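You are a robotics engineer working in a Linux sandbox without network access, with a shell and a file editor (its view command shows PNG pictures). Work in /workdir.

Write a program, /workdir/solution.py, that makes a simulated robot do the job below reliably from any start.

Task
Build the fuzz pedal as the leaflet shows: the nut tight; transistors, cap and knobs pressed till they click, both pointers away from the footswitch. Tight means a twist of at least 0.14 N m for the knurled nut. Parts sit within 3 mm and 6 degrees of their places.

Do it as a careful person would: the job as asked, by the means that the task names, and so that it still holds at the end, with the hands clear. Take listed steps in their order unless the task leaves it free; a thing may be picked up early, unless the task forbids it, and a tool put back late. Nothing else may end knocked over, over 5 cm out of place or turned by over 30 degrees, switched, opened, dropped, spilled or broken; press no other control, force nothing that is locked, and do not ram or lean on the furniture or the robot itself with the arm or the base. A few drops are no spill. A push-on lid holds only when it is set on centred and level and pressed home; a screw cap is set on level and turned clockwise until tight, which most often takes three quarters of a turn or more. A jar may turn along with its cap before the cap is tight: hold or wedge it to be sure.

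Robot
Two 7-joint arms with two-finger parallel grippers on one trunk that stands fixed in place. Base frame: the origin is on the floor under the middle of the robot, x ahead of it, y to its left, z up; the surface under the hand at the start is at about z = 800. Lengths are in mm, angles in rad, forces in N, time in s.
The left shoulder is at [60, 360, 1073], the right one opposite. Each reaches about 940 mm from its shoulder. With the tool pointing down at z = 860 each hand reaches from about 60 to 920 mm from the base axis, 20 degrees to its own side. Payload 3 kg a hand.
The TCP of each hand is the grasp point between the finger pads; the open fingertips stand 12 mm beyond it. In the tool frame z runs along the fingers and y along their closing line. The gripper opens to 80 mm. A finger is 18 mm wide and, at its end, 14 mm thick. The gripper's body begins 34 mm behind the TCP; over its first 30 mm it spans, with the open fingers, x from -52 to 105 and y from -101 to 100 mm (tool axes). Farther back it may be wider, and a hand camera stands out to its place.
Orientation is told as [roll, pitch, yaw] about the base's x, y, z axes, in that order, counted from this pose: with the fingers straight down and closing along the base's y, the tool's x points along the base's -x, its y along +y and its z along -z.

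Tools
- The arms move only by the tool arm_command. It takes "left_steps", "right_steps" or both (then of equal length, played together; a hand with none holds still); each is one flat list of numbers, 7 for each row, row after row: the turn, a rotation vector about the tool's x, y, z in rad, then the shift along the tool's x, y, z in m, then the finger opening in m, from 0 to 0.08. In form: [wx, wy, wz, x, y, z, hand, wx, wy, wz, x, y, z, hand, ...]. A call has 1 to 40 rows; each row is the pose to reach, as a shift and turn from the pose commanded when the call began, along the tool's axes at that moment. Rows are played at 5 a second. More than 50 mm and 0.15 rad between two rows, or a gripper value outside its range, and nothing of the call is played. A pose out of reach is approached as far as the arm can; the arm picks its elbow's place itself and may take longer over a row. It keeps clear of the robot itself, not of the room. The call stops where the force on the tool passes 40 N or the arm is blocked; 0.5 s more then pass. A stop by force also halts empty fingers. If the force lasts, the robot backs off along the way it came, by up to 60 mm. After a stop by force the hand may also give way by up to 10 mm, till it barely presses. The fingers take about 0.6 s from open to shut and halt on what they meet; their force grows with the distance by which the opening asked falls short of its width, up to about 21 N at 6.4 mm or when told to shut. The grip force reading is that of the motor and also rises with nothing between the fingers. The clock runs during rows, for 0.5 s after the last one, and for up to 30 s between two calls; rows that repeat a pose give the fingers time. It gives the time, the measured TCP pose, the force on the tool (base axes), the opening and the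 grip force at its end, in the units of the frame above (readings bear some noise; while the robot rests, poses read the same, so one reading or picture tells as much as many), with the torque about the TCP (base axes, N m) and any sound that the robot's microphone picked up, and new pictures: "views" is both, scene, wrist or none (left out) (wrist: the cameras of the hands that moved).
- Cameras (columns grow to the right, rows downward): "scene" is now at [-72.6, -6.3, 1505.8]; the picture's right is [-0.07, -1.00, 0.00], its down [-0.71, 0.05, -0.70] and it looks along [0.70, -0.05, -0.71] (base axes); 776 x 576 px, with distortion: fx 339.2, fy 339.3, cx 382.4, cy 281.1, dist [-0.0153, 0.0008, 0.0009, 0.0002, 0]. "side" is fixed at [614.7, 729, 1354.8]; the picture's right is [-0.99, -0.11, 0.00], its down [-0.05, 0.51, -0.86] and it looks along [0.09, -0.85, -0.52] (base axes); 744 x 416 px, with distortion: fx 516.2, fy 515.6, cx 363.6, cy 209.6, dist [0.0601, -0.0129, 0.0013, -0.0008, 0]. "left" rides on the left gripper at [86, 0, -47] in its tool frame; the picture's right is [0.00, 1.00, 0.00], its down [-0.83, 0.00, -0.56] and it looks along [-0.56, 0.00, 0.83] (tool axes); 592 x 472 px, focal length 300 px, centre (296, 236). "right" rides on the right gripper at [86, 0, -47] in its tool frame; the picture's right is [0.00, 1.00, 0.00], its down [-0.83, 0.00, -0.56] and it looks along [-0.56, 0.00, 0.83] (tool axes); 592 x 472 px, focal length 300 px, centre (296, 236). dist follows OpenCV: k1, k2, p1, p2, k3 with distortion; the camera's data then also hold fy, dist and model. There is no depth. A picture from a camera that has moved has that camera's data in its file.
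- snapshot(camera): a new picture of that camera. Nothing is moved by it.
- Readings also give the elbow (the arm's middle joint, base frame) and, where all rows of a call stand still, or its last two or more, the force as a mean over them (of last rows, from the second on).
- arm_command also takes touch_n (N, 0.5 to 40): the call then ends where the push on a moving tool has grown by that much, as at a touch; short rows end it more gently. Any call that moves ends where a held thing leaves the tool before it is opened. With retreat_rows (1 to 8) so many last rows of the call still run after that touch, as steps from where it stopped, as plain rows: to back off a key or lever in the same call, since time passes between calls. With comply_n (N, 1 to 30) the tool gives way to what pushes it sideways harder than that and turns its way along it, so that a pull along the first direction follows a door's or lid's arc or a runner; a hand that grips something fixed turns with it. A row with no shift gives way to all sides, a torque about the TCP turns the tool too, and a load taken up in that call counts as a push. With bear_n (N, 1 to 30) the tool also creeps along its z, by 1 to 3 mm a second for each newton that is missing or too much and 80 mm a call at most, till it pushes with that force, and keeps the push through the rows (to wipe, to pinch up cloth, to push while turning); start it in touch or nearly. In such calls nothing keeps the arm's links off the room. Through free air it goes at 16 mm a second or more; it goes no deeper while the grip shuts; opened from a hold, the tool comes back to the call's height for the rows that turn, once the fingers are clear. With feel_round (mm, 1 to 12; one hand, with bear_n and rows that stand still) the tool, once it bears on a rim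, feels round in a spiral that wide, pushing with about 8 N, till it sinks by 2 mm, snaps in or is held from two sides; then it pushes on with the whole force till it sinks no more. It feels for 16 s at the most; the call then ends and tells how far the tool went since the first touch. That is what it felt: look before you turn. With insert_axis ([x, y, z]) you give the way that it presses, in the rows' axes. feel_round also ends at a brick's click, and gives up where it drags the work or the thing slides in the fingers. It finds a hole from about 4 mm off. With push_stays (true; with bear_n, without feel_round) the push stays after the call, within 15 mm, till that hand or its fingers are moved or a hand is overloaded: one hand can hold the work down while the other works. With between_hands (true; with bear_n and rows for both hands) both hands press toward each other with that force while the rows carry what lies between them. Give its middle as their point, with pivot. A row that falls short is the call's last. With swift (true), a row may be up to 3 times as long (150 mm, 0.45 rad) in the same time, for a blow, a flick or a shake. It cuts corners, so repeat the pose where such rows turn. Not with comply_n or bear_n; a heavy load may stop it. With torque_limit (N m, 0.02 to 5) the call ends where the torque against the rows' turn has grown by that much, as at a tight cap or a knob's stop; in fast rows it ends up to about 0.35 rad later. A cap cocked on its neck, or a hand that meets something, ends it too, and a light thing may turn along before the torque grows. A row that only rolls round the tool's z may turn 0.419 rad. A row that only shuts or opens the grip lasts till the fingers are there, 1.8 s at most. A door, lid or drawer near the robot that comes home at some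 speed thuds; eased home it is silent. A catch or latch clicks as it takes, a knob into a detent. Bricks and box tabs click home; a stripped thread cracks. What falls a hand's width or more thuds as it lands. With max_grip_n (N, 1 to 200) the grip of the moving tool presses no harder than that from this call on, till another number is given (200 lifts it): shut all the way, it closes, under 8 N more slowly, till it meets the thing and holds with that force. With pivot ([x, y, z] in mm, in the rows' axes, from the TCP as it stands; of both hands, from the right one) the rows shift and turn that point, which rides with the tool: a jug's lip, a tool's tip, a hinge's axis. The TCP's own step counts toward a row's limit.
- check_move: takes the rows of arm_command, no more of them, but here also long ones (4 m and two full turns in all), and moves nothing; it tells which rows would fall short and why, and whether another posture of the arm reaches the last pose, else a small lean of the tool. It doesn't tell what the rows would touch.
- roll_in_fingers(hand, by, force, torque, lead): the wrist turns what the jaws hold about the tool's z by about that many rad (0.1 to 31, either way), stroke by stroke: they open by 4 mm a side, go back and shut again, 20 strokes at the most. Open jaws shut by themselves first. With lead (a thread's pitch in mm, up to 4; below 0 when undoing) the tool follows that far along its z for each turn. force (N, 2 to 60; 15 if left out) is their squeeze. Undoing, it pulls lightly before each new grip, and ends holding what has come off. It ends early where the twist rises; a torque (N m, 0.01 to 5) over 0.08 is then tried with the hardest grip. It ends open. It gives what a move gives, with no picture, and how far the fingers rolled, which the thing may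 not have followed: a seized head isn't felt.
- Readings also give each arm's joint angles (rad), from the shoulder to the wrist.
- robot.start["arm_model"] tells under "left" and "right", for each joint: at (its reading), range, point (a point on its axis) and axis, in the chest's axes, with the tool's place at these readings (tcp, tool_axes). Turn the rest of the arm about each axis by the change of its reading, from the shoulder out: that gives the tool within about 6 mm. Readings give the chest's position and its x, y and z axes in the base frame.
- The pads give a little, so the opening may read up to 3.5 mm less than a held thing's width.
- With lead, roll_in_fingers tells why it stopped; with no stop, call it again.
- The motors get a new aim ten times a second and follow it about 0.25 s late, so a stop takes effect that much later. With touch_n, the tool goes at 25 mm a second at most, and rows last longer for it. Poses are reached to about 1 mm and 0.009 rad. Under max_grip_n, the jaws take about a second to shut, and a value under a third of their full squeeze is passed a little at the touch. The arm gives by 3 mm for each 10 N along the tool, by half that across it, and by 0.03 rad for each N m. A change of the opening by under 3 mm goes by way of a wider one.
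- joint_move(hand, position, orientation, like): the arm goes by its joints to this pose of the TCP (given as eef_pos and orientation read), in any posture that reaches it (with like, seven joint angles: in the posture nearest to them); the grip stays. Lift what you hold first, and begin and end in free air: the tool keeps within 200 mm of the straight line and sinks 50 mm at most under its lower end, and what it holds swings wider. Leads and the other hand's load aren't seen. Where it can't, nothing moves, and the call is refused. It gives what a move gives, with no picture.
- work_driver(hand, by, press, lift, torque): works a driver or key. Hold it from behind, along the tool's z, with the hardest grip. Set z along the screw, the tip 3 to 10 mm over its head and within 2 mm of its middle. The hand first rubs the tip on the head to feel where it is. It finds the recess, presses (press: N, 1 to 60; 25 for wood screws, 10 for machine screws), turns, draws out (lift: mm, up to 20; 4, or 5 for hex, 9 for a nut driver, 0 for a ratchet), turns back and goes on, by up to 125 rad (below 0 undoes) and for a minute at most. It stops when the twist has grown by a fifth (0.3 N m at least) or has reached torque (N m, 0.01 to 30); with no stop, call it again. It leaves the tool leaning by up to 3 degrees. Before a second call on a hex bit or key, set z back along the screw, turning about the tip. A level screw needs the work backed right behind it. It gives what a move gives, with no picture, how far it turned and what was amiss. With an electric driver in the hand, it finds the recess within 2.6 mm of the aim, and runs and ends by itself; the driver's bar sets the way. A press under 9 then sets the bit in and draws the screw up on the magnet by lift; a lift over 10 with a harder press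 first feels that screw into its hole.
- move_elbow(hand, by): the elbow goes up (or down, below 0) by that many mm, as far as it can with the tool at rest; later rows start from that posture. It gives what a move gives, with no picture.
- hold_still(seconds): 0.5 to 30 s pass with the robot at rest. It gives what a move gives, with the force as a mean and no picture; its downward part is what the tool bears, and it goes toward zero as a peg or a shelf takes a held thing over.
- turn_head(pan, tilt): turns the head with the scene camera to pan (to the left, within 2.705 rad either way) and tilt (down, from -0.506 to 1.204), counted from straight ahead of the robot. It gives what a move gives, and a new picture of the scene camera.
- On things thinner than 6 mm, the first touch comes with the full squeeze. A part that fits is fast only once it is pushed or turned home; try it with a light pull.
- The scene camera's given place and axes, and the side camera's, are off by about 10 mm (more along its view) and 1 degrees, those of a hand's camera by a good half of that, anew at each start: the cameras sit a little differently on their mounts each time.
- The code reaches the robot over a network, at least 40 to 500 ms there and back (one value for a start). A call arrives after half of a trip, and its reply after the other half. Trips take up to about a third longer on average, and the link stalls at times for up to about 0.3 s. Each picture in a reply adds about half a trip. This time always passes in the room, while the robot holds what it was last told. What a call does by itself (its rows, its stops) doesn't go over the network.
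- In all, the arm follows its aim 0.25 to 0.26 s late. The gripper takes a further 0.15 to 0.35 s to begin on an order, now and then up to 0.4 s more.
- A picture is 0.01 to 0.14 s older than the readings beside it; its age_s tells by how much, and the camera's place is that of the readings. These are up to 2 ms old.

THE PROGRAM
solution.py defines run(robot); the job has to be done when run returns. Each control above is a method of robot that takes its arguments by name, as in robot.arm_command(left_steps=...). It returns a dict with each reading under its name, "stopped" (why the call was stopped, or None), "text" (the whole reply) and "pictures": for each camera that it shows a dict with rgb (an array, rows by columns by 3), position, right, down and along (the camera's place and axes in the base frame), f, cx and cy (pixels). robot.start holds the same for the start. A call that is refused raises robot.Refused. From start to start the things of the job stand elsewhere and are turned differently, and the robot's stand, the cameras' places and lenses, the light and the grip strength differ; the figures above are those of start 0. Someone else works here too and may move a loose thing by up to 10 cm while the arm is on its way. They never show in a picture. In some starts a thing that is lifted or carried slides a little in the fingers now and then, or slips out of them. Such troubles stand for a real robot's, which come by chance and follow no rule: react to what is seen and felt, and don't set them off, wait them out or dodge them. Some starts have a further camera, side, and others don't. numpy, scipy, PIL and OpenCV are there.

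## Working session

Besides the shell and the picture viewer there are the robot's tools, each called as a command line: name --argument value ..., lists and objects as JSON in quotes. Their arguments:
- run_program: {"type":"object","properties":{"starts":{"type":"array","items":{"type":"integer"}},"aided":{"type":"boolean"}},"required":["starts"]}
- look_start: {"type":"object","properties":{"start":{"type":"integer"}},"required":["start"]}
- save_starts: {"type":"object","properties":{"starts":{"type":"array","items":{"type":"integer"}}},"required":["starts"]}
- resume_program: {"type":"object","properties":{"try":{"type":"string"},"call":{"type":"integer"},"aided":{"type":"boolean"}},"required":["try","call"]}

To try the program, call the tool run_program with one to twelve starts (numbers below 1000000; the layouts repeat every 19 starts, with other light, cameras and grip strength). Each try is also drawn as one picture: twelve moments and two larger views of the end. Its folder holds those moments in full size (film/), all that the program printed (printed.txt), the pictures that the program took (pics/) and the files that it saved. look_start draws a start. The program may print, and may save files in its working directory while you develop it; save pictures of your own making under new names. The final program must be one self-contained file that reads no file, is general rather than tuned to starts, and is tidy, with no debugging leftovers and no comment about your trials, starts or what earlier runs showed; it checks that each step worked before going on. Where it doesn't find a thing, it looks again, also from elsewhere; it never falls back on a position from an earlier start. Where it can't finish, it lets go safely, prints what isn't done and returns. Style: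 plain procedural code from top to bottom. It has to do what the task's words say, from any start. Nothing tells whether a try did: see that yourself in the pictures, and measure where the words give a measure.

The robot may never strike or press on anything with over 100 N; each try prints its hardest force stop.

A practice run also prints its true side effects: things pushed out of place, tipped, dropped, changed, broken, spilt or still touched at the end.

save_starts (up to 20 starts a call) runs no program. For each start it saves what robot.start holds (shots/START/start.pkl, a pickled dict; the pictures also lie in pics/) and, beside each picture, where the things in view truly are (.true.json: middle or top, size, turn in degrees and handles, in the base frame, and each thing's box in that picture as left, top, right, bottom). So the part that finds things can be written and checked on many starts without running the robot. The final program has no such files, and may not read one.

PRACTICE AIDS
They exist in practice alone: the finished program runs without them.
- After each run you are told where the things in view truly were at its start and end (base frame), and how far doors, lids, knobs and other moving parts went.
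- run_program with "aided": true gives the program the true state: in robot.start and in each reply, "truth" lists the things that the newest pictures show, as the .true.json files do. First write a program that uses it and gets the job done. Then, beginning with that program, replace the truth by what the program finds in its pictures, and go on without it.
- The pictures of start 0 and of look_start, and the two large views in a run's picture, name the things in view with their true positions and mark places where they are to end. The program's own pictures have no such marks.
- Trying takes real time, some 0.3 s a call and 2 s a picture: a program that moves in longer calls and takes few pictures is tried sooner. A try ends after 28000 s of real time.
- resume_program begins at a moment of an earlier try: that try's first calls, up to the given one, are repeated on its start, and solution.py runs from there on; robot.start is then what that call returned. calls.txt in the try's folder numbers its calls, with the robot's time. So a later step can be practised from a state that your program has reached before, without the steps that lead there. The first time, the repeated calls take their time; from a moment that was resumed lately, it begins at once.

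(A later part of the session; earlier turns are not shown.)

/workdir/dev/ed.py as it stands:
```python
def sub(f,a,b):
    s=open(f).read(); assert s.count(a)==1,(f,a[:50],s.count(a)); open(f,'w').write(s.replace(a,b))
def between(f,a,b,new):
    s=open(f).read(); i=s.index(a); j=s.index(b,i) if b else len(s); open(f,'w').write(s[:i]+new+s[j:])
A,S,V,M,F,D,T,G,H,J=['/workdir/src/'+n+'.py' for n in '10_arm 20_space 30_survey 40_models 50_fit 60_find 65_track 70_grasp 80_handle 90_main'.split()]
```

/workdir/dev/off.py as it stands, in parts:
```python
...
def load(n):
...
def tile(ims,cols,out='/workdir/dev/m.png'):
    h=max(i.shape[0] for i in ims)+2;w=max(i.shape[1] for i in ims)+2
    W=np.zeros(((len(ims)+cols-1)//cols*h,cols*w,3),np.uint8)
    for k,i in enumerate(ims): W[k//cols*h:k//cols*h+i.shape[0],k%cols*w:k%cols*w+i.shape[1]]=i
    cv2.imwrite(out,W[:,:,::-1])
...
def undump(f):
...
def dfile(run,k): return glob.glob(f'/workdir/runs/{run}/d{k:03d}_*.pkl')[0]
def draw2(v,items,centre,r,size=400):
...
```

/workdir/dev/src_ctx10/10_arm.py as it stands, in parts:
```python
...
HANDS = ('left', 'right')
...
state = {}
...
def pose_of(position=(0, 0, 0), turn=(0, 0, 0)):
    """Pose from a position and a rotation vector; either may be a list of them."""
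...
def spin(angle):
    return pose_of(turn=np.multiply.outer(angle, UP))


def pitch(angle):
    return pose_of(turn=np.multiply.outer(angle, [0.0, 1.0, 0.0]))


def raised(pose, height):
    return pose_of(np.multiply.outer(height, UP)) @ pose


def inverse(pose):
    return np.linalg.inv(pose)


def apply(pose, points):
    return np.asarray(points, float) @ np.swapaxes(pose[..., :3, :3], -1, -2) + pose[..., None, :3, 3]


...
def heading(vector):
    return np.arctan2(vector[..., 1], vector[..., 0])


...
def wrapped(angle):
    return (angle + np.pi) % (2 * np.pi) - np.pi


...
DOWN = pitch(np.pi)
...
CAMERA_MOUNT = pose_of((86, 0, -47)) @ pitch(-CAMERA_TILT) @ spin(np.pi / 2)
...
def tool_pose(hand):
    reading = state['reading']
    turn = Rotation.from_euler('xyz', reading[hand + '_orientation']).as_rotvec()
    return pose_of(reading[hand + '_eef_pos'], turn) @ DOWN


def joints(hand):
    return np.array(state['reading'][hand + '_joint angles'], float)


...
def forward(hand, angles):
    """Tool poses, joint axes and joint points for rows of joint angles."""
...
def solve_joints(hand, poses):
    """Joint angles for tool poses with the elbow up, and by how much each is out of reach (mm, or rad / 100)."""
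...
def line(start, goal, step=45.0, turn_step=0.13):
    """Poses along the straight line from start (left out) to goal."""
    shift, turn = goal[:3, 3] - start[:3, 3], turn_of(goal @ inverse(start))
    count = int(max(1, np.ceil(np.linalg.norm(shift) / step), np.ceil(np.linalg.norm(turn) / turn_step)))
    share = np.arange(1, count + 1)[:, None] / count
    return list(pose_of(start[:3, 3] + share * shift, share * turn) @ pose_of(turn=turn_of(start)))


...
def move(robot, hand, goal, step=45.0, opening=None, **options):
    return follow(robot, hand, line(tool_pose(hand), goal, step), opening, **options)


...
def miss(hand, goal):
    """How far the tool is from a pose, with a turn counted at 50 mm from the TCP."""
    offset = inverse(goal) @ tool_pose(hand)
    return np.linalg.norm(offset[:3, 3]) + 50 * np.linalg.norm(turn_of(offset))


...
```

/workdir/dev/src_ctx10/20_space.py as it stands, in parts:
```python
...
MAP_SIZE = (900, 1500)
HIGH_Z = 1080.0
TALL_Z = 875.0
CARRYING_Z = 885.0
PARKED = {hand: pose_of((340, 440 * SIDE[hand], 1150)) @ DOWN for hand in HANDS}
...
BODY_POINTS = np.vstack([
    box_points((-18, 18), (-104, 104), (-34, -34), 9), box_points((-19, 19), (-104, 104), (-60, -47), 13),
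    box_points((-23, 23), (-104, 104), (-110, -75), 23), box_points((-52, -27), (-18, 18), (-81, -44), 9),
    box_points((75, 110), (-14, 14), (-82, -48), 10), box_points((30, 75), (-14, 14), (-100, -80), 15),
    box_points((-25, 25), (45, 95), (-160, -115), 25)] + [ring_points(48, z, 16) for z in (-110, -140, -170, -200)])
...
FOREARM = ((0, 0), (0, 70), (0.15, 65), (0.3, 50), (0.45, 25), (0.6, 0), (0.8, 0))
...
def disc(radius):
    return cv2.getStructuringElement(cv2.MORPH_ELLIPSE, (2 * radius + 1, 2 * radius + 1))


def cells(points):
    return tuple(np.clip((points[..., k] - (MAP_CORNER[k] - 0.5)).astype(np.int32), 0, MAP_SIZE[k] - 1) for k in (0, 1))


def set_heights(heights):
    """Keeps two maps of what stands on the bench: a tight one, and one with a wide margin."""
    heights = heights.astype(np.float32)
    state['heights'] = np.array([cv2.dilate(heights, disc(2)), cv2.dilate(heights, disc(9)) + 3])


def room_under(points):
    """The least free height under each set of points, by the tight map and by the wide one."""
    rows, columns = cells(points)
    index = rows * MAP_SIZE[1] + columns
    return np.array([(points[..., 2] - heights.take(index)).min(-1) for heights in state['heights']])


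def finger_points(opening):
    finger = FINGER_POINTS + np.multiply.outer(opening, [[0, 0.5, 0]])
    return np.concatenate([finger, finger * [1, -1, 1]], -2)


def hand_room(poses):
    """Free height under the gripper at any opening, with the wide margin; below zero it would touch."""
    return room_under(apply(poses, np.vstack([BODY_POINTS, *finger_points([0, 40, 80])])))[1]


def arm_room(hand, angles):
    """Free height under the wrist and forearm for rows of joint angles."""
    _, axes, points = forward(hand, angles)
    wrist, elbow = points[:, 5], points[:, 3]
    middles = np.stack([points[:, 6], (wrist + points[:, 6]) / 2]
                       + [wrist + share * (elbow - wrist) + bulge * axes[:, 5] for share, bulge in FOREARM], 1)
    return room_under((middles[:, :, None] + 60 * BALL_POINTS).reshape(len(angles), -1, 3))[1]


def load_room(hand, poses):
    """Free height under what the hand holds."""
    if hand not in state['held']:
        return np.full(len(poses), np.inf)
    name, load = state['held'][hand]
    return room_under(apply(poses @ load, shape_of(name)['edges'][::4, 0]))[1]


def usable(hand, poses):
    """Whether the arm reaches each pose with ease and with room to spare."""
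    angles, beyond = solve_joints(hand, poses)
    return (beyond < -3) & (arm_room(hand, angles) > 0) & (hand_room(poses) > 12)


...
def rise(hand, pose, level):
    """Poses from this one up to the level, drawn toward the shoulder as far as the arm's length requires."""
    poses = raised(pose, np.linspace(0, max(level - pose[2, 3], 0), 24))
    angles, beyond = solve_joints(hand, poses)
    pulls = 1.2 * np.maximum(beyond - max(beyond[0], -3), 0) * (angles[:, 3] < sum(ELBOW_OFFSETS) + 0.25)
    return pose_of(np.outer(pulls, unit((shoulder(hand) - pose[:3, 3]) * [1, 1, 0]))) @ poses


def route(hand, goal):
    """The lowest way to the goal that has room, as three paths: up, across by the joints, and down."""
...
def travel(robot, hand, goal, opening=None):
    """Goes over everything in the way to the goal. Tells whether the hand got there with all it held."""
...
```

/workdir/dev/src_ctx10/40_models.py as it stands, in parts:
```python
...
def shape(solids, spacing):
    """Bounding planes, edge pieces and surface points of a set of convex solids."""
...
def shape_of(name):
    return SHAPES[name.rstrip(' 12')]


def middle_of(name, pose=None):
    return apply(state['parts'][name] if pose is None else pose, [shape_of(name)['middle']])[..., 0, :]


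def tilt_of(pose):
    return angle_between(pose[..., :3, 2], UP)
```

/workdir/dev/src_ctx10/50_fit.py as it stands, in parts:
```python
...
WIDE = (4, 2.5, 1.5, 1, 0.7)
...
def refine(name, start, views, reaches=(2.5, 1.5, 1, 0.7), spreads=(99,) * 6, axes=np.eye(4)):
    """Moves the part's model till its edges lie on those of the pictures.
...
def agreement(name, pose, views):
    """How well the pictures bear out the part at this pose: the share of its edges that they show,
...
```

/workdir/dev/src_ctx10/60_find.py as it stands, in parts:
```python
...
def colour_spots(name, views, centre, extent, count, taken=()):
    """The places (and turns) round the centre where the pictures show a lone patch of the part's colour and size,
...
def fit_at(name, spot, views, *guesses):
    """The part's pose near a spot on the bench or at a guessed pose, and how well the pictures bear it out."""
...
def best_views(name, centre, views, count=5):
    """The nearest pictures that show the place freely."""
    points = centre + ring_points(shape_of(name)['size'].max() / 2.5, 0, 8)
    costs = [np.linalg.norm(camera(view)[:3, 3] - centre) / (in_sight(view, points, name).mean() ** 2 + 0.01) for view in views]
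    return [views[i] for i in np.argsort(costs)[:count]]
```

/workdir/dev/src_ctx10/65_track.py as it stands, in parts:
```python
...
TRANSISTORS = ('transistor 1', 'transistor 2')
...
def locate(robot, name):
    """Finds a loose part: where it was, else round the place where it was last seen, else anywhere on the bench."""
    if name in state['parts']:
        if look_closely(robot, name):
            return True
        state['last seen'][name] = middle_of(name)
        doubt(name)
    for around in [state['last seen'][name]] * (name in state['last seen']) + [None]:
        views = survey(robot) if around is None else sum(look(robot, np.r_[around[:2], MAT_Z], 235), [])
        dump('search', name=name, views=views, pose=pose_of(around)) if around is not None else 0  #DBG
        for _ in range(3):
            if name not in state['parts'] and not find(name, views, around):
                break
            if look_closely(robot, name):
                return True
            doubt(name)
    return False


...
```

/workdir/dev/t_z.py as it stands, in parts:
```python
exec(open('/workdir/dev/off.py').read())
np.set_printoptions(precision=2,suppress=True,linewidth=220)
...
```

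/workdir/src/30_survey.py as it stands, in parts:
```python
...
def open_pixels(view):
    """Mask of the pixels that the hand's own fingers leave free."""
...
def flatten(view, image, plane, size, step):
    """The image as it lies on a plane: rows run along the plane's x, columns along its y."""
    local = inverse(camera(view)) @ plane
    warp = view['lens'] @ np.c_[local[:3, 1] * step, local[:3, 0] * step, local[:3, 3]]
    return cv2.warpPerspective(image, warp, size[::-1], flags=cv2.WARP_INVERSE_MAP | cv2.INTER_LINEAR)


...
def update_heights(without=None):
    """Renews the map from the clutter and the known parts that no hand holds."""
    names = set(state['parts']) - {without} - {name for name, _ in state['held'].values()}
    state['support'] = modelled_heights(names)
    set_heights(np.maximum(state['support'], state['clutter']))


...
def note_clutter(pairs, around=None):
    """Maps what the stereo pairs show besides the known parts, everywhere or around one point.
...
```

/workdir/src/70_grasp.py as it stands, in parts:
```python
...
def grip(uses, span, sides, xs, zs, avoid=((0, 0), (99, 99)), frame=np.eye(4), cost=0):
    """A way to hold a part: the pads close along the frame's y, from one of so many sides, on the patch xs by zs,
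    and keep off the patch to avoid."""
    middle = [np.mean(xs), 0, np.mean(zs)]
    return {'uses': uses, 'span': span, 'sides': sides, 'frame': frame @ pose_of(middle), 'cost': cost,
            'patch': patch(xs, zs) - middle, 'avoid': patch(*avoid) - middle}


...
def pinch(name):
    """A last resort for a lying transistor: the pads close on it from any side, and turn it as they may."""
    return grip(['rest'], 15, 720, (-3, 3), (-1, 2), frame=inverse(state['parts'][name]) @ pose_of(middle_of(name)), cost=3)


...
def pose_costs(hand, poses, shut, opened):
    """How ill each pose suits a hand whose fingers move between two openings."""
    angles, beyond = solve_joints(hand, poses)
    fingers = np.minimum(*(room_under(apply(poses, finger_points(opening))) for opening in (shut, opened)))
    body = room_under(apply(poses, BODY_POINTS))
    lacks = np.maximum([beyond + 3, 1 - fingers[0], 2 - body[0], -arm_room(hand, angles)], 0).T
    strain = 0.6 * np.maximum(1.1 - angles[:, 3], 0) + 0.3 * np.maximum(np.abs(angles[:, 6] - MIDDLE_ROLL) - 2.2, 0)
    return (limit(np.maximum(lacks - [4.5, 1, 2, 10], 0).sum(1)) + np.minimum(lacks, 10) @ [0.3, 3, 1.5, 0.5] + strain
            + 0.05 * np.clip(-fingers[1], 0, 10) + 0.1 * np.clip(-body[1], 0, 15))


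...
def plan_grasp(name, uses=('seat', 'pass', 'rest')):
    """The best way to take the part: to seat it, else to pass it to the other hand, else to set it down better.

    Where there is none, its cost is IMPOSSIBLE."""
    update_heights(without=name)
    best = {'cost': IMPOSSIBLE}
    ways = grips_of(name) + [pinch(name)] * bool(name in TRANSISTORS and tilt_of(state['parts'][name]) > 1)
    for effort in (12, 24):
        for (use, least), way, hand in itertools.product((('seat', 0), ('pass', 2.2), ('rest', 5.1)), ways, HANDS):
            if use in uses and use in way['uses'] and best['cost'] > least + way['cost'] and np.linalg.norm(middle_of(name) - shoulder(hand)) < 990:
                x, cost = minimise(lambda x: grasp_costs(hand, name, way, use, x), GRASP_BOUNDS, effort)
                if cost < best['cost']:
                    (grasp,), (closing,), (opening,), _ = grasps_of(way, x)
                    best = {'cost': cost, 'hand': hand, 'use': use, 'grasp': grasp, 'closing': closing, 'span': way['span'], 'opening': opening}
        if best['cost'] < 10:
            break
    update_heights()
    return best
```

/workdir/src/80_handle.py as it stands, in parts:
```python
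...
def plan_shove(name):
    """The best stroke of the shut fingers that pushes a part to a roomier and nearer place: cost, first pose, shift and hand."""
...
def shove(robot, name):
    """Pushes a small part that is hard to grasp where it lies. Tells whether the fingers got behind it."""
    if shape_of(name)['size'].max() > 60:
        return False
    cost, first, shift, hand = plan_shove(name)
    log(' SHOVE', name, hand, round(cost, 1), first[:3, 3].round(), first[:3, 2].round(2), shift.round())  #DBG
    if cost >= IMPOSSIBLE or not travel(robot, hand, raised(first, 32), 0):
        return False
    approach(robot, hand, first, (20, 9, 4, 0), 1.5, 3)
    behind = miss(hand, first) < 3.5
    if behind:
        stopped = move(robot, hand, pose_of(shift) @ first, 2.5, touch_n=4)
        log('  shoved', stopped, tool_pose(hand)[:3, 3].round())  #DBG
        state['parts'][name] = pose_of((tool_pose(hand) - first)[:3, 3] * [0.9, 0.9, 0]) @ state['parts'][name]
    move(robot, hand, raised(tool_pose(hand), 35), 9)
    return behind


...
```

View /workdir/dev/m.png

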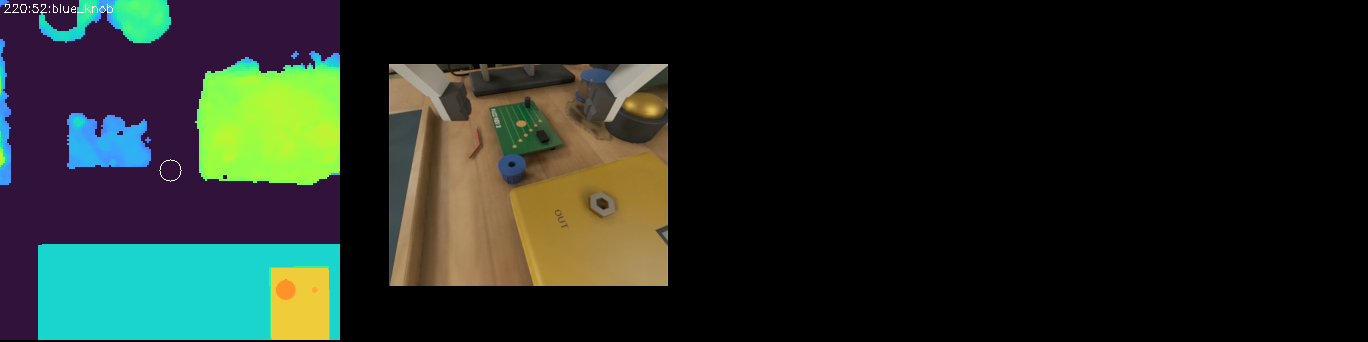

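```bash
cd /workdir; export OMP_NUM_THREADS=1; cat > dev/t_w.py <<'E'
import pickle,gzip,glob,sys
run,key=sys.argv[1:3]; prev=None
for f in sorted(glob.glob(f'/workdir/runs/{run}/d*.pkl')):
    d=pickle.load(gzip.open(f,'rb')); r=d['state']['reading']; t=r.get('truth'); t=t['things'] if isinstance(t,dict) else t
    x=[(y['centre'],y['yaw']) for y in t or [] if key in y['name']]
    if x and x!=prev: print(f.split('/')[-1],round(r['time_s']),x); prev=x
    elif x: print(' ',round(r['time_s']),end='')
E
python3 dev/t_w.py 038_start223 leaflet; echo; awk '$1>=300 && $1<=400 || $1>=650 && $1<=770' runs/038_start223/log.txt | grep -v "spot\|dump" | sed 's/np.float64//g; s/  */ /g' | cut -c1-170
```

```text
d043_over_cap.pkl 1364 [([705.0, -450.0, 933.0], -89.0)]

322 locate transistor 1 [ 876.9 -174. 805.4] tilt 95 yaw -9.4 [ 0.7 0.65 165.52] off [0.5 0.3 0. ] TRUE [877.0, -175.0, 806.0] y135.0 t95
322 plan transistor 1 ('right', 'rest', 12.3, 15, 25, 50)
351 over transistor 1 [ 0.54 0.71 32.46] 0.52
356 down None 0.68
361 grip right 15 12.9 40.6
363 set down transistor 1 [-49.51 -85.11 -0.54 0.53] 0.8 82
385 STEP fit_part transistor 1 1
398 locate transistor 1 [667.1 -38.1 817.4] tilt 95 yaw -159.8 [ 0.65 0.79 186.05] off [ 0.9 -0.7 -0.5] TRUE [667.0, -38.0, 818.0] y-138.0 t95
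673 locate battery [895.6 -50.8 808. ] tilt 0 yaw -99.6 [ 0.7 0.72 765.45] off [-0.2 -0.1 -0. ] TRUE [896.0, -50.0, 808.0] y81.0 t0
673 plan battery ('right', 'rest', 24.6, 25.6, 45, 46)
673 SHOVE battery right 10.9 [889. -96. 821.] [ 0.6 -0.13 -0.79] [ 2. 22. 0.]
731 over battery [ 0.76 0.76 181.18] 0.87
736 down None 1.41
741 grip right 25.6 25.8 38.5
743 set down battery [ -38.58 -166.25 1.85 0.68] 1.3 8
764 STEP fit_part battery 1
```

```bash
cd /workdir; ls runs/038_start223/ | grep -v "^d0"; ls runs/038_start223/film; ls runs/038_start223/pics | head -5; python3 - <<'E'
import cv2,glob,numpy as np
fs=sorted(glob.glob('/workdir/runs/038_start223/film/*.png'))
ims=[cv2.imread(f) for f in fs]; print([i.shape for i in ims][:3])
ims=[cv2.resize(i,(460,int(460*ims[0].shape[0]/ims[0].shape[1]))) for i in ims[:8]]
cv2.imwrite('/workdir/dev/m.png',np.vstack([np.hstack(ims[:4]),np.hstack(ims[4:8])]))
E
```

```text
calls.txt
film
film.png
log.txt
pics
printed.txt
solution.py
00_0s.png
01_37s.png
02_88s.png
03_160s.png
04_270s.png
05_384s.png
06_599s.png
07_834s.png
08_1094s.png
09_1282s.png
10_1510s.png
11_1690s.png
000_left.json
000_left.png
000_right.json
000_right.png
000_scene.json
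[(400, 640, 3), (400, 640, 3), (400, 640, 3)]
```

View /workdir/dev/m.png

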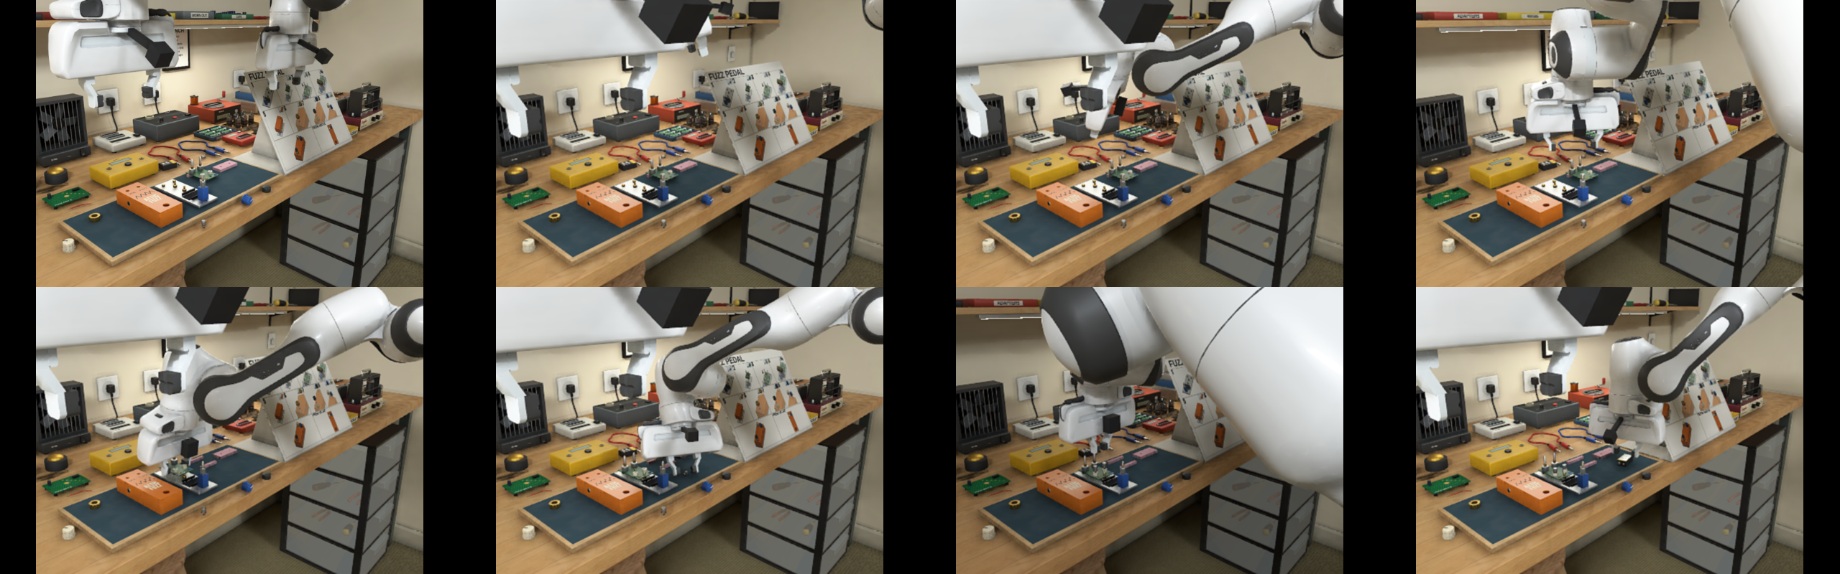

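```bash
cd /workdir; python3 - <<'E'
import cv2,glob,numpy as np
fs=sorted(glob.glob('/workdir/runs/038_start223/film/*.png'))
ims=[]
for f in fs:
    i=cv2.resize(cv2.imread(f)[180:260,340:460],None,fx=2.5,fy=2.5,interpolation=cv2.INTER_CUBIC); cv2.line(i,(125,0),(125,200),(0,0,255),1); cv2.putText(i,f.split('/')[-1][3:-4],(3,15),0,0.5,(0,255,255)); ims.append(i)
cv2.imwrite('/workdir/dev/m.png',np.vstack([np.hstack(ims[:6]),np.hstack(ims[6:])]))
E
```

```text
(no output)
```

View /workdir/dev/m.png

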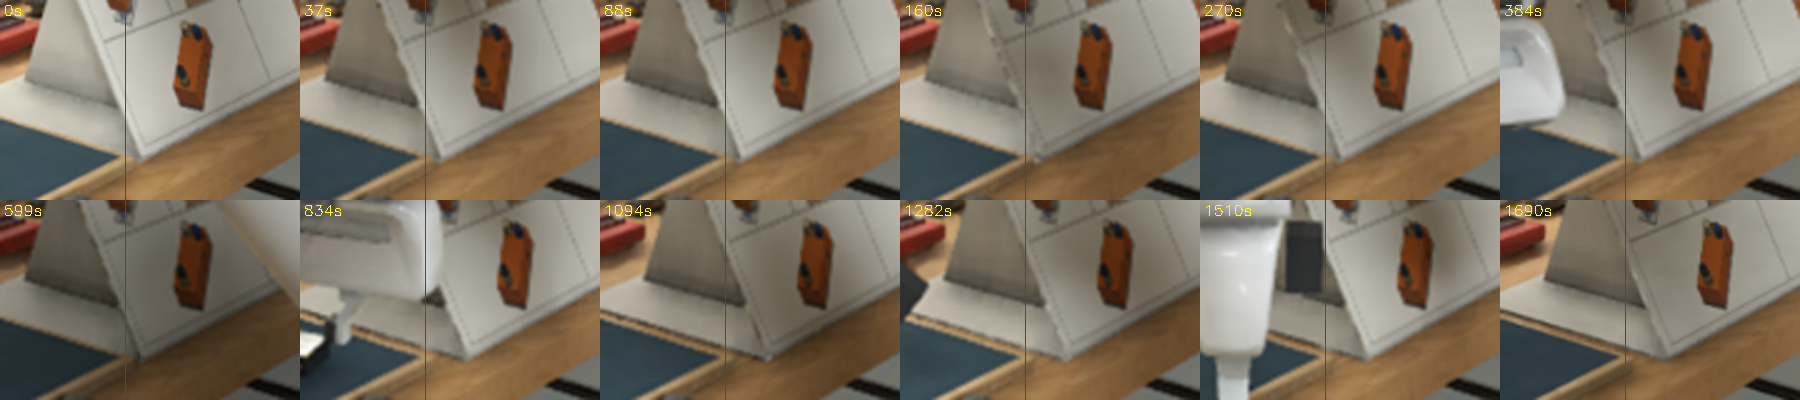

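```bash
cd /workdir; export OMP_NUM_THREADS=1; cat > dev/t_v.py <<'E'
exec(open('/workdir/dev/off.py').read())
ims=[]
for f in sorted(glob.glob('/workdir/runs/038_start223/d*.pkl')):
    k=int(f.split('/')[-1][1:4])
    if not 19<=k<=30: continue
    d=undump(f); t=state['reading']['time_s']
    plane=pose_of((600,-300,801))
    best=max(d['views'],key=lambda v:(flatten(v,open_pixels(v),plane,(240,140),1.0)>0).sum())
    im=flatten(best,best['rgb'],plane,(480,280),0.5)[::-1,::-1].copy()
    cv2.line(im,(280-150,0),(280-150,480),(255,0,0),1); cv2.putText(im,f'{t:.0f} '+f.split('/')[-1][5:-4],(3,15),0,0.5,(255,255,0)); ims.append(im)
tile(ims,6)
E
python3 dev/t_v.py; awk '$2>=670 && $2<=790' runs/038_start223/calls.txt | awk '{printf "%s%s ",$2,substr($4,1,1)}'
```

```text
671.0a 672.2a 672.4s 673.9a 674.1s 705.3a 707.7a 709.0a 710.6a 711.9a 713.0a 714.5a 716.0a 717.1a 726.0a 729.7a 731.0a 731.3s 733.0a 734.3a 735.4a 736.8a 739.7a 741.2a 743.4a 745.9a 754.3a 755.8a 757.4a 758.6a 762.2a 763.3a 764.8a 766.7a 769.7a 769.9s 771.2a 771.4s 773.1a 777.5a 779.0a 779.2s 780.5a 780.7s 
```

View /workdir/dev/m.png

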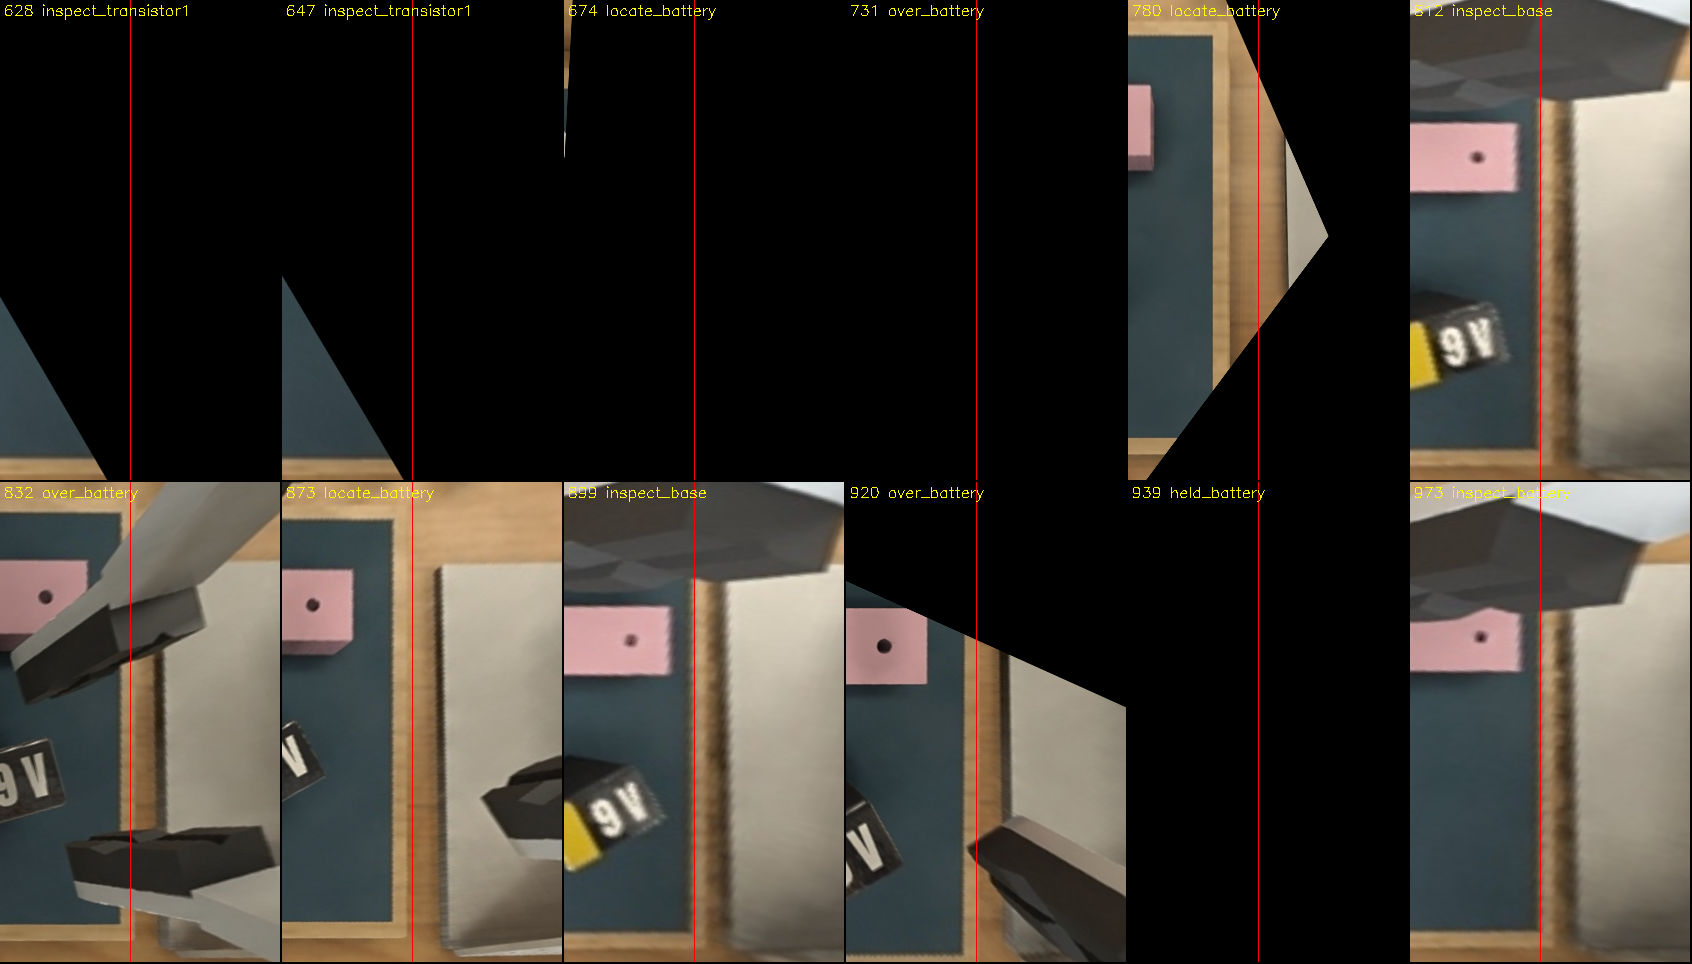

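```bash
cd /workdir; export OMP_NUM_THREADS=1; cat > dev/t_u.py <<'E'
exec(open('/workdir/dev/off.py').read())
np.set_printoptions(precision=2,suppress=True,linewidth=220)
log=lambda *a:None
run='038_start223'; bx,by=715,50
hull=ConvexHull([(bx+x,y,z) for x,z in((-96,800),(96,800),(37,1066)) for y in (by-275,by-695)]).equations
def dist(p): return (p@hull[:,:3].T+hull[:,3]).max(-1)
def clear(hand,poses):
    poses=np.array(poses); ang=solve_joints(hand,poses)[0]; _,axes,points=forward(hand,ang); wrist,elbow=points[:,5],points[:,3]
    mid=np.stack([points[:,6],(wrist+points[:,6])/2]+[wrist+s*(elbow-wrist)+b*axes[:,5] for s,b in FOREARM],1)
    return round(dist(apply(poses,np.vstack([BODY_POINTS,finger_points(80)]))).min()),round((dist(mid)-60).min())
def put(hand,P):
    r=state['reading']; r[hand+'_eef_pos']=P[:3,3]; r[hand+'_orientation']=Rotation.from_matrix((P@inverse(DOWN))[:3,:3]).as_euler('xyz'); r[hand+'_joint angles']=solve_joints(hand,P[None])[0][0]
def go(hand,goal,tag):
    u,a,d=route(hand,goal); print(tag,hand,goal[:3,3].round(),goal[:3,2],'up',clear(hand,u),'across',clear(hand,a),'down',clear(hand,d),'level',u[-1][2,3].round(),solve_joints(hand,goal[None])[0][0]); put(hand,goal)
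def looks(k):
    s=dict(state); d=undump(dfile(run,k)); print('   real',round(state['reading']['time_s']),[(h,joints(h)) for h in HANDS if miss(h,PARKED[h])>50]); state.clear(); state.update(s)
    for v in d['views']: go(v['hand'],v['given']@inverse(CAMERA_MOUNT),f'look{k}')
undump(dfile(run,18)); update_heights(); print(round(state['reading']['time_s']))
for k in (19,20,21): looks(k)
undump(dfile(run,21)); state['misses']=[]; update_heights()
c,f,s,h=plan_shove('battery'); go(h,raised(f,32),'shove'); print(clear(h,[f]))
looks(22)
undump(dfile(run,22)); update_heights()
go('right',pose_of((676,-116,860))@spin(1.85)@pitch(0.68)@DOWN,'setdown'); looks(23)
E
python3 dev/t_u.py
```

```text
591
   real 628 [('left', array([ 0.76,  0.71, -0.42,  1.48,  0.29,  1.02,  1.53]))]
look19 left [723.  73. 922.] [-0.02  0.   -1.  ] up (201, 221) across (190, 221) down (194, 238) level 922.0 [ 0.41  0.7   0.    1.42  0.01  1.03 -2.74]
look19 left [723.  41. 922.] [-0.03  0.   -1.  ] up (194, 238) across (162, 206) down (162, 206) level 922.0 [ 0.45  0.76  0.    1.32  0.01  1.09 -2.71]
look19 left [740.  50. 923.] [ 0.01  0.02 -1.  ] up (162, 206) across (160, 206) down (164, 213) level 922.0 [ 0.43  0.79  0.    1.27 -0.03  1.08  1.71]
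look19 left [709.  64. 923.] [ 0.01  0.02 -1.  ] up (164, 213) across (165, 214) down (178, 227) level 923.0 [ 0.43  0.66  0.    1.49 -0.03  0.99  1.71]
   real 647 [('left', array([ 0.2 ,  0.79,  0.35,  1.31, -0.26,  1.1 , -2.57]))]
look20 left [739.  53. 920.] [ 0.01  0.02 -1.  ] up (178, 227) across (167, 215) down (167, 215) level 923.0 [ 0.43  0.78  0.    1.29 -0.03  1.07  1.7 ]
look20 left [706.  63. 922.] [ 0.    0.02 -1.  ] up (167, 215) across (167, 216) down (177, 226) level 920.0 [ 0.44  0.66  0.    1.5  -0.02  0.99  1.71]
look20 left [723.  73. 921.] [-0.02  0.   -1.  ] up (177, 226) across (178, 226) down (194, 238) level 922.0 [ 0.41  0.7   0.    1.42  0.01  1.04 -2.74]
look20 left [725.  39. 921.] [-0.02 -0.01 -1.  ] up (194, 238) across (160, 205) down (160, 205) level 921.0 [ 0.45  0.76  0.    1.31  0.02  1.08 -2.7 ]
   real 674 [('right', array([ 0.13,  1.15,  0.37,  0.98, -0.42,  0.69, -2.32]))]
look21 right [899. -66. 900.] [ 0.5   0.17 -0.85] up (381, 392) across (9, -17) down (75, 38) level 1149.0 [ 0.34  1.16  0.    0.86 -0.01  0.56  0.03]
look21 right [889. -36. 899.] [ 0.5   0.16 -0.85] up (75, 38) across (73, 41) down (75, 64) level 900.0 [ 0.38  1.19  0.    0.81 -0.06  0.59  0.1 ]
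look21 right [868. -43. 865.] [ 0.33  0.16 -0.93] up (75, 64) across (61, 62) down (61, 62) level 899.0 [ 0.37  1.22  0.    0.76  0.03  0.78 -2.47]
look21 right [860. -70. 857.] [ 0.34  0.16 -0.93] up (61, 62) across (33, 38) down (33, 38) level 865.0 [ 0.34  1.11  0.    1.    0.05  0.65 -2.52]
shove right [889. -96. 853.] [ 0.6  -0.1  -0.79] up (34, 38) across (32, 24) down (45, 23) level 885.0 [ 0.32  1.16  0.    0.99 -0.65  0.48 -2.67]
(43, 21)
   real 731 [('right', array([0.25, 1.31, 0.13, 0.72, 0.75, 0.64, 1.78]))]
look22 right [893. -54. 850.] [ 0.37  0.63 -0.69] up (45, 23) across (26, 11) down (27, 12) level 905.0 [0.3  1.32 0.   0.71 0.9  0.67 1.74]
setdown right [ 676. -116.  860.] [ 0.17 -0.6  -0.78] up (28, 12) across (28, 12) down (52, 109) level 905.0 [ 0.53  0.73  0.    1.59 -0.73  1.15 -0.9 ]
   real 780 [('right', array([-0.05,  0.57,  0.44,  1.83, -0.3 ,  0.82, -2.3 ]))]
look23 right [ 697. -130.  884.] [ 0.01  0.01 -1.  ] up (52, 109) across (14, 19) down (14, 19) level 885.0 [ 0.35  0.6   0.    1.71  0.01  0.82 -0.61]
look23 right [ 674. -112.  884.] [ 0.01  0.02 -1.  ] up (14, 19) across (17, 21) down (30, 34) level 884.0 [ 0.38  0.56  0.    1.78  0.03  0.78 -0.58]
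look23 right [ 674. -111.  885.] [-0.02  0.   -1.  ] up (30, 34) across (10, 50) down (17, 37) level 965.0 [ 0.38  0.57  0.    1.74  0.01  0.84 -2.45]
look23 right [ 666. -140.  884.] [-0.01  0.01 -1.  ] up (17, 37) across (14, 24) down (14, 24) level 885.0 [ 0.35  0.52  0.    1.84  0.02  0.79 -2.5 ]
```

```bash
cd /workdir; export OMP_NUM_THREADS=1; cat > /tmp/e1.py <<'E'
exec(open('/workdir/dev/ed.py').read())
between(S,"def route(hand, goal):","def travel(",'''def route(hand, goal):
    """The lowest way to the goal that has room, as three paths: up, across by the joints, and down.

    Where the direct way has no room, the arm swings round before it stretches, or after it has folded."""
    here = tool_pose(hand)
    lowest = max(min(here[2, 3], goal[2, 3]), CARRYING_Z * (miss(hand, goal) > 70))
    levels = np.arange(lowest, max(lowest, here[2, 3], goal[2, 3], HIGH_Z + 110) + 1, 20.0)
    routes = []
    for level, (swing, stretch) in itertools.product(levels, ((0.5, 0.5), (1, 0), (0, 1))):
        up, down = rise(hand, here, level), rise(hand, goal, level)[::-1]
        (first, last), beyond = solve_joints(hand, np.array([up[-1], down[0]]))
        first[6] = joints(hand)[6] + wrapped(first[6] - joints(hand)[6])
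        middle = first + (last - first) * np.r_[swing, [stretch] * 5, 0.5]
        between = np.vstack([np.linspace(a, b, int(np.abs(b - a).sum() / 0.04) + 2) for a, b in ((first, middle), (middle, last))])
        across = forward(hand, between)[0]
        arm = arm_room(hand, np.vstack([solve_joints(hand, up[::4])[0], between, solve_joints(hand, down[3::4])[0]]))
        room = min(hand_room(across).min() - 15, load_room(hand, across).min() - 15, arm.min() - min(25, arm[0] - 3, arm[-1] - 3))
        routes.append((min(room, 10 * (12 - beyond.max())), up, [*across[1:-1], down[0]], down))
        if routes[-1][0] > 0:
            break
    if max(way[0] for way in routes) < 0: log('  ROUTE', hand, round(max(way[0] for way in routes)), here[:3, 3].round(), goal[:3, 3].round())  #DBG
    return max(routes, key=lambda way: way[0])[1:]


''')
E
python3 /tmp/e1.py; sed -n '/^def route/,/^def travel/p' src/20_space.py | tail -6; sed -i 's/^log=lambda.*//' dev/t_u.py; time python3 dev/t_u.py | grep -v "look19\|look20" | cut -c1-150
```

```text
            break
    if max(way[0] for way in routes) < 0: log('  ROUTE', hand, round(max(way[0] for way in routes)), here[:3, 3].round(), goal[:3, 3].round())  #DBG
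    return max(routes, key=lambda way: way[0])[1:]


def travel(robot, hand, goal, opening=None):
591
   real 628 [('left', array([ 0.76,  0.71, -0.42,  1.48,  0.29,  1.02,  1.53]))]
   real 647 [('left', array([ 0.2 ,  0.79,  0.35,  1.31, -0.26,  1.1 , -2.57]))]
   real 674 [('right', array([ 0.13,  1.15,  0.37,  0.98, -0.42,  0.69, -2.32]))]
look21 right [899. -66. 900.] [ 0.5   0.17 -0.85] up (381, 392) across (27, 28) down (75, 38) level 1149.0 [ 0.34  1.16  0.    0.86 -0.01  0.56  0.03]
look21 right [889. -36. 899.] [ 0.5   0.16 -0.85] up (75, 38) across (74, 41) down (75, 64) level 900.0 [ 0.38  1.19  0.    0.81 -0.06  0.59  0.1 ]
look21 right [868. -43. 865.] [ 0.33  0.16 -0.93] up (75, 64) across (61, 62) down (61, 62) level 899.0 [ 0.37  1.22  0.    0.76  0.03  0.78 -2.47]
look21 right [860. -70. 857.] [ 0.34  0.16 -0.93] up (61, 62) across (33, 38) down (33, 38) level 865.0 [ 0.34  1.11  0.    1.    0.05  0.65 -2.52]
shove right [889. -96. 853.] [ 0.6  -0.1  -0.79] up (34, 38) across (32, 24) down (45, 23) level 885.0 [ 0.32  1.16  0.    0.99 -0.65  0.48 -2.67]
(43, 21)
   real 731 [('right', array([0.25, 1.31, 0.13, 0.72, 0.75, 0.64, 1.78]))]
look22 right [893. -54. 850.] [ 0.37  0.63 -0.69] up (45, 23) across (25, 12) down (27, 12) level 885.0 [0.3  1.32 0.   0.71 0.9  0.67 1.74]
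setdown right [ 676. -116.  860.] [ 0.17 -0.6  -0.78] up (28, 12) across (28, 12) down (52, 109) level 905.0 [ 0.53  0.73  0.    1.59 -0.73  1.15 -0.9
   real 780 [('right', array([-0.05,  0.57,  0.44,  1.83, -0.3 ,  0.82, -2.3 ]))]
look23 right [ 697. -130.  884.] [ 0.01  0.01 -1.  ] up (52, 109) across (14, 19) down (14, 19) level 885.0 [ 0.35  0.6   0.    1.71  0.01  0.82 -0.61
look23 right [ 674. -112.  884.] [ 0.01  0.02 -1.  ] up (14, 19) across (17, 21) down (30, 34) level 884.0 [ 0.38  0.56  0.    1.78  0.03  0.78 -0.58]
look23 right [ 674. -111.  885.] [-0.02  0.   -1.  ] up (30, 34) across (9, 50) down (17, 37) level 965.0 [ 0.38  0.57  0.    1.74  0.01  0.84 -2.45]
look23 right [ 666. -140.  884.] [-0.01  0.01 -1.  ] up (17, 37) across (14, 24) down (14, 24) level 885.0 [ 0.35  0.52  0.    1.84  0.02  0.79 -2.5 ]
real	0m19.126s
user	0m18.611s
sys	0m0.492s
```

```bash
cd /workdir; export OMP_NUM_THREADS=1; cat > /tmp/e1.py <<'E'
exec(open('/workdir/dev/ed.py').read())
between(S,"        arm = arm_room(hand, np.vstack([solve_joints(hand, up","def travel(",'''        arm = arm_room(hand, np.vstack([solve_joints(hand, up[::4])[0], between, solve_joints(hand, down[3::4])[0]]))
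        lacks = np.r_[15 - hand_room(across), 15 - load_room(hand, across), np.clip(min(arm[0], arm[-1]) - 3, 0, 25) - arm, 30 * (beyond - 12)]
        routes.append((np.linalg.norm(np.maximum(lacks, 0)), up, [*across[1:-1], down[0]], down))
        if routes[-1][0] == 0:
            break
    if min(way[0] for way in routes) > 0: log('  ROUTE', hand, round(min(way[0] for way in routes)), here[:3, 3].round(), goal[:3, 3].round())  #DBG
    return min(routes, key=lambda way: way[0])[1:]


''')
between(S,"def set_heights(","def finger_points(",'''def set_heights(heights):
    """Keeps three maps of what stands on the bench: a tight one, one with a margin, and one with more margin round tall things."""
    heights = heights.astype(np.float32)
    wide = cv2.dilate(heights, disc(9)) + 3
    state['heights'] = [cv2.dilate(heights, disc(2)), wide, np.maximum(wide, cv2.dilate(wide * (wide > TALL_Z + 40), disc(11)))]


def room_under(points, maps):
    """The least free height under each set of points, by each of these maps."""
    rows, columns = cells(points)
    index = rows * MAP_SIZE[1] + columns
    return np.array([(points[..., 2] - state['heights'][k].take(index)).min(-1) for k in maps])


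''')
sub(S,'''def hand_room(poses):
    """Free height under the gripper at any opening, with the wide margin; below zero it would touch."""
    return room_under(apply(poses, np.vstack([BODY_POINTS, *finger_points([0, 40, 80])])))[1]''','''def hand_room(poses, margin=1):
    """Free height under the gripper at any opening; below zero it would touch."""
    return room_under(apply(poses, np.vstack([BODY_POINTS, *finger_points([0, 40, 80])])), [margin])[0]''')
sub(S,"def arm_room(hand, angles):","def arm_room(hand, angles, margin=1):")
sub(S,".reshape(len(angles), -1, 3))[1]",".reshape(len(angles), -1, 3), [margin])[0]")
sub(S,"['edges'][::4, 0]))[1]","['edges'][::4, 0]), [1])[0]")
sub(S,"(arm_room(hand, angles) > 0) & (hand_room(poses) > 12)","(arm_room(hand, angles, 2) > 0) & (hand_room(poses, 2) > 12)")
sub(G,"room_under(apply(poses, finger_points(opening)))","room_under(apply(poses, finger_points(opening)), [0, 1])")
sub(G,"room_under(apply(poses, BODY_POINTS))","room_under(apply(poses, BODY_POINTS), [0, 1])")
sub(G,'''    """A last resort for a lying transistor: the pads close on it from any side, and turn it as they may."""
    return grip(['rest'], 15, 720, (-3, 3), (-1, 2), frame=inverse(state['parts'][name]) @ pose_of(middle_of(name)), cost=3)''','''    """A last resort for a small part that has fallen over: the pads close on it from any side, and turn it as they may."""
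    upright = inverse(state['parts'][name]) @ pose_of(middle_of(name))
    return grip(['rest'], shape_of(name)['size'].max() - 1, 720, (-3, 3), (-1, 2), frame=upright, cost=3)''')
sub(G,"bool(name in TRANSISTORS and tilt_of(state['parts'][name]) > 1)","bool(shape_of(name)['size'].max() < 30 and tilt_of(state['parts'][name]) > 1)")
sub(H,'''    behind = miss(hand, first) < 3.5
    if behind:
''','''    short = tool_pose(hand)[2, 3] - first[2, 3]
    behind = short < 0.5 * shape_of(name)['size'].min()
    log('  behind', round(short, 1))  #DBG
    if behind:
        first = raised(first, (short + 1.5) * (short > 1.5))
        move(robot, hand, first)
''')
sub(T,"    for around in [state['last seen'][name]] * (name in state['last seen']) + [None]:","    for around in [state['last seen'][name], None] if name in state['last seen'] else [None]:")
sub('/workdir/dev/A',"'ASIDE','SHOVE',","'ASIDE','ROUTE','behind','SHOVE',")
E
python3 /tmp/e1.py; grep -n "room_under" src/*.py | cut -c1-120; python3 - <<'E'
exec(open('/workdir/dev/off.py').read())
np.set_printoptions(precision=2,suppress=True,linewidth=220)
d=undump(dfile('038_start220',52)); t=time.time(); update_heights(); print('upd',time.time()-t); t=time.time(); set_heights(state['support']); print('set',time.time()-t)
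p=plan_grasp('blue knob'); print(p['use'],p['cost'],p['span'],p['opening'],(state['parts']['blue knob']@p['closing'])[:3,1:].T)
E
grep -a "spot cover" runs/038_start225/log.txt | head -30 | cut -c1-100
```

```text
src/20_space.py:38:def room_under(points, maps):
src/20_space.py:52:    return room_under(apply(poses, np.vstack([BODY_POINTS, *finger_points([0, 40, 80])])), [margin])[
src/20_space.py:61:    return room_under((middles[:, :, None] + 60 * BALL_POINTS).reshape(len(angles), -1, 3), [margin])
src/20_space.py:69:    return room_under(apply(poses @ load, shape_of(name)['edges'][::4, 0]), [1])[0]
src/70_grasp.py:81:    fingers = np.minimum(*(room_under(apply(poses, finger_points(opening)), [0, 1]) for opening in (s
src/70_grasp.py:82:    body = room_under(apply(poses, BODY_POINTS), [0, 1])
upd 0.45203399658203125
set 0.14243793487548828
rest 13.820043458981372 21.6 35.6 [[  1.    -0.07  -0.  ]
 [ -0.04  -0.51  -0.86]
 [789.32  80.11 818.02]]
119    spot cover [752.  68. 829.] 179 [   0.32    0.62 1600.84]
119    spot cover [707.  52. 828.] 178 [   0.34    0.54 1012.27]
119    spot cover [801.  52. 821.] 178 [  0.29   0.52 971.43]
119    spot cover [739.  36. 829.] 178 [   0.33    0.51 1008.57]
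119    spot cover [770.  84. 846.] 21 [  0.23   0.53 615.71]
119    spot cover [704. 105. 830.] 178 [ 0.35  0.36 65.82]
119    spot cover [780.  36. 817.] 178 [  0.29   0.39 225.37]
119    spot cover [837.  32. 817.] 174 [0.27 0.37 3.81]
119    spot cover [849.  67. 828.] 178 [ 0.38  0.35 82.95]
119    spot cover [ 655. -486.  833.] 89 [   0.33    0.16 -594.9 ]
119    spot cover [659.  54. 828.] 179 [  0.47   0.35 343.93]
119    spot cover [708.   8. 828.] 0 [  0.41   0.48 834.27]
119    spot cover [808. 122. 827.] 89 [   0.32    0.33 -131.35]
119    spot cover [ 646. -429.  841.] 22 [   0.31    0.14 -796.76]
```

```bash
cd /workdir; export OMP_NUM_THREADS=1; cat > dev/t_v.py <<'E'
exec(open('/workdir/dev/off.py').read())
np.set_printoptions(precision=2,suppress=True,linewidth=220)
d=undump(dfile('038_start225',1)); views=d['views']; print(state['correction']['left'][:3,3],state['correction']['right'][:3,3],state['tint'])
for n in list(state['parts']):
    if n not in('mat','base'): del state['parts'][n]
state['clutter'][:]=0; note_clutter(d['pairs'][:6]); update_heights()
P=pose_of((755,59,812))@spin(np.radians(183))
bv=best_views('cover',middle_of('cover',P),views)
Q=refine('cover',P,bv,WIDE); print(middle_of('cover',Q),agreement('cover',Q,bv))
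spots=colour_spots('cover',views,apply(state['parts']['mat'],[(50,0,0)])[0],(220,420),3,['base'])
for s in spots:
    p,m=fit_at('cover',s,best_views('cover',s[:3,3],views)); print(s[:3,3],np.degrees(heading(s[:3,0])),middle_of('cover',p),np.degrees(tilt_of(p)),np.degrees(heading(p[:3,0])),m)
tile([draw2(v,[('cover',Q)],middle_of('cover',Q),110,360) for v in bv],5)
E
python3 dev/t_v.py
```

```text
[ -1.54   2.1  -13.03] [1.34 4.39 2.11] {'left': array([ 4.19, -0.25,  0.08], dtype=float32), 'right': array([ 4.01, -0.2 ,  0.05], dtype=float32)}
[755.28  59.3  828.96] (np.float64(0.9017553831135838), np.float64(0.7443797441986132), np.float64(3825.892685633956))
[738.52  72.44 842.04] 22.5 [752.27  68.59 829.04] 179.4549327783152 -165.70409484895512 (np.float64(0.34070936636114446), np.float64(0.6121417289361627), np.float64(1610.9480906176288))
[811.02  67.61 841.96] 135.0 [800.08  57.48 817.46] 1.2835032264144346e-05 145.0576704395206 (np.float64(0.3062076717316352), np.float64(0.5075677272000082), np.float64(860.3373470907002))
[695.02  53.11 842.04] 37.49999999999999 [707.22  52.42 827.81] 178.39857456469747 -150.23850091685748 (np.float64(0.36071815339906477), np.float64(0.5312354270052915), np.float64(1031.0841994479365))
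```

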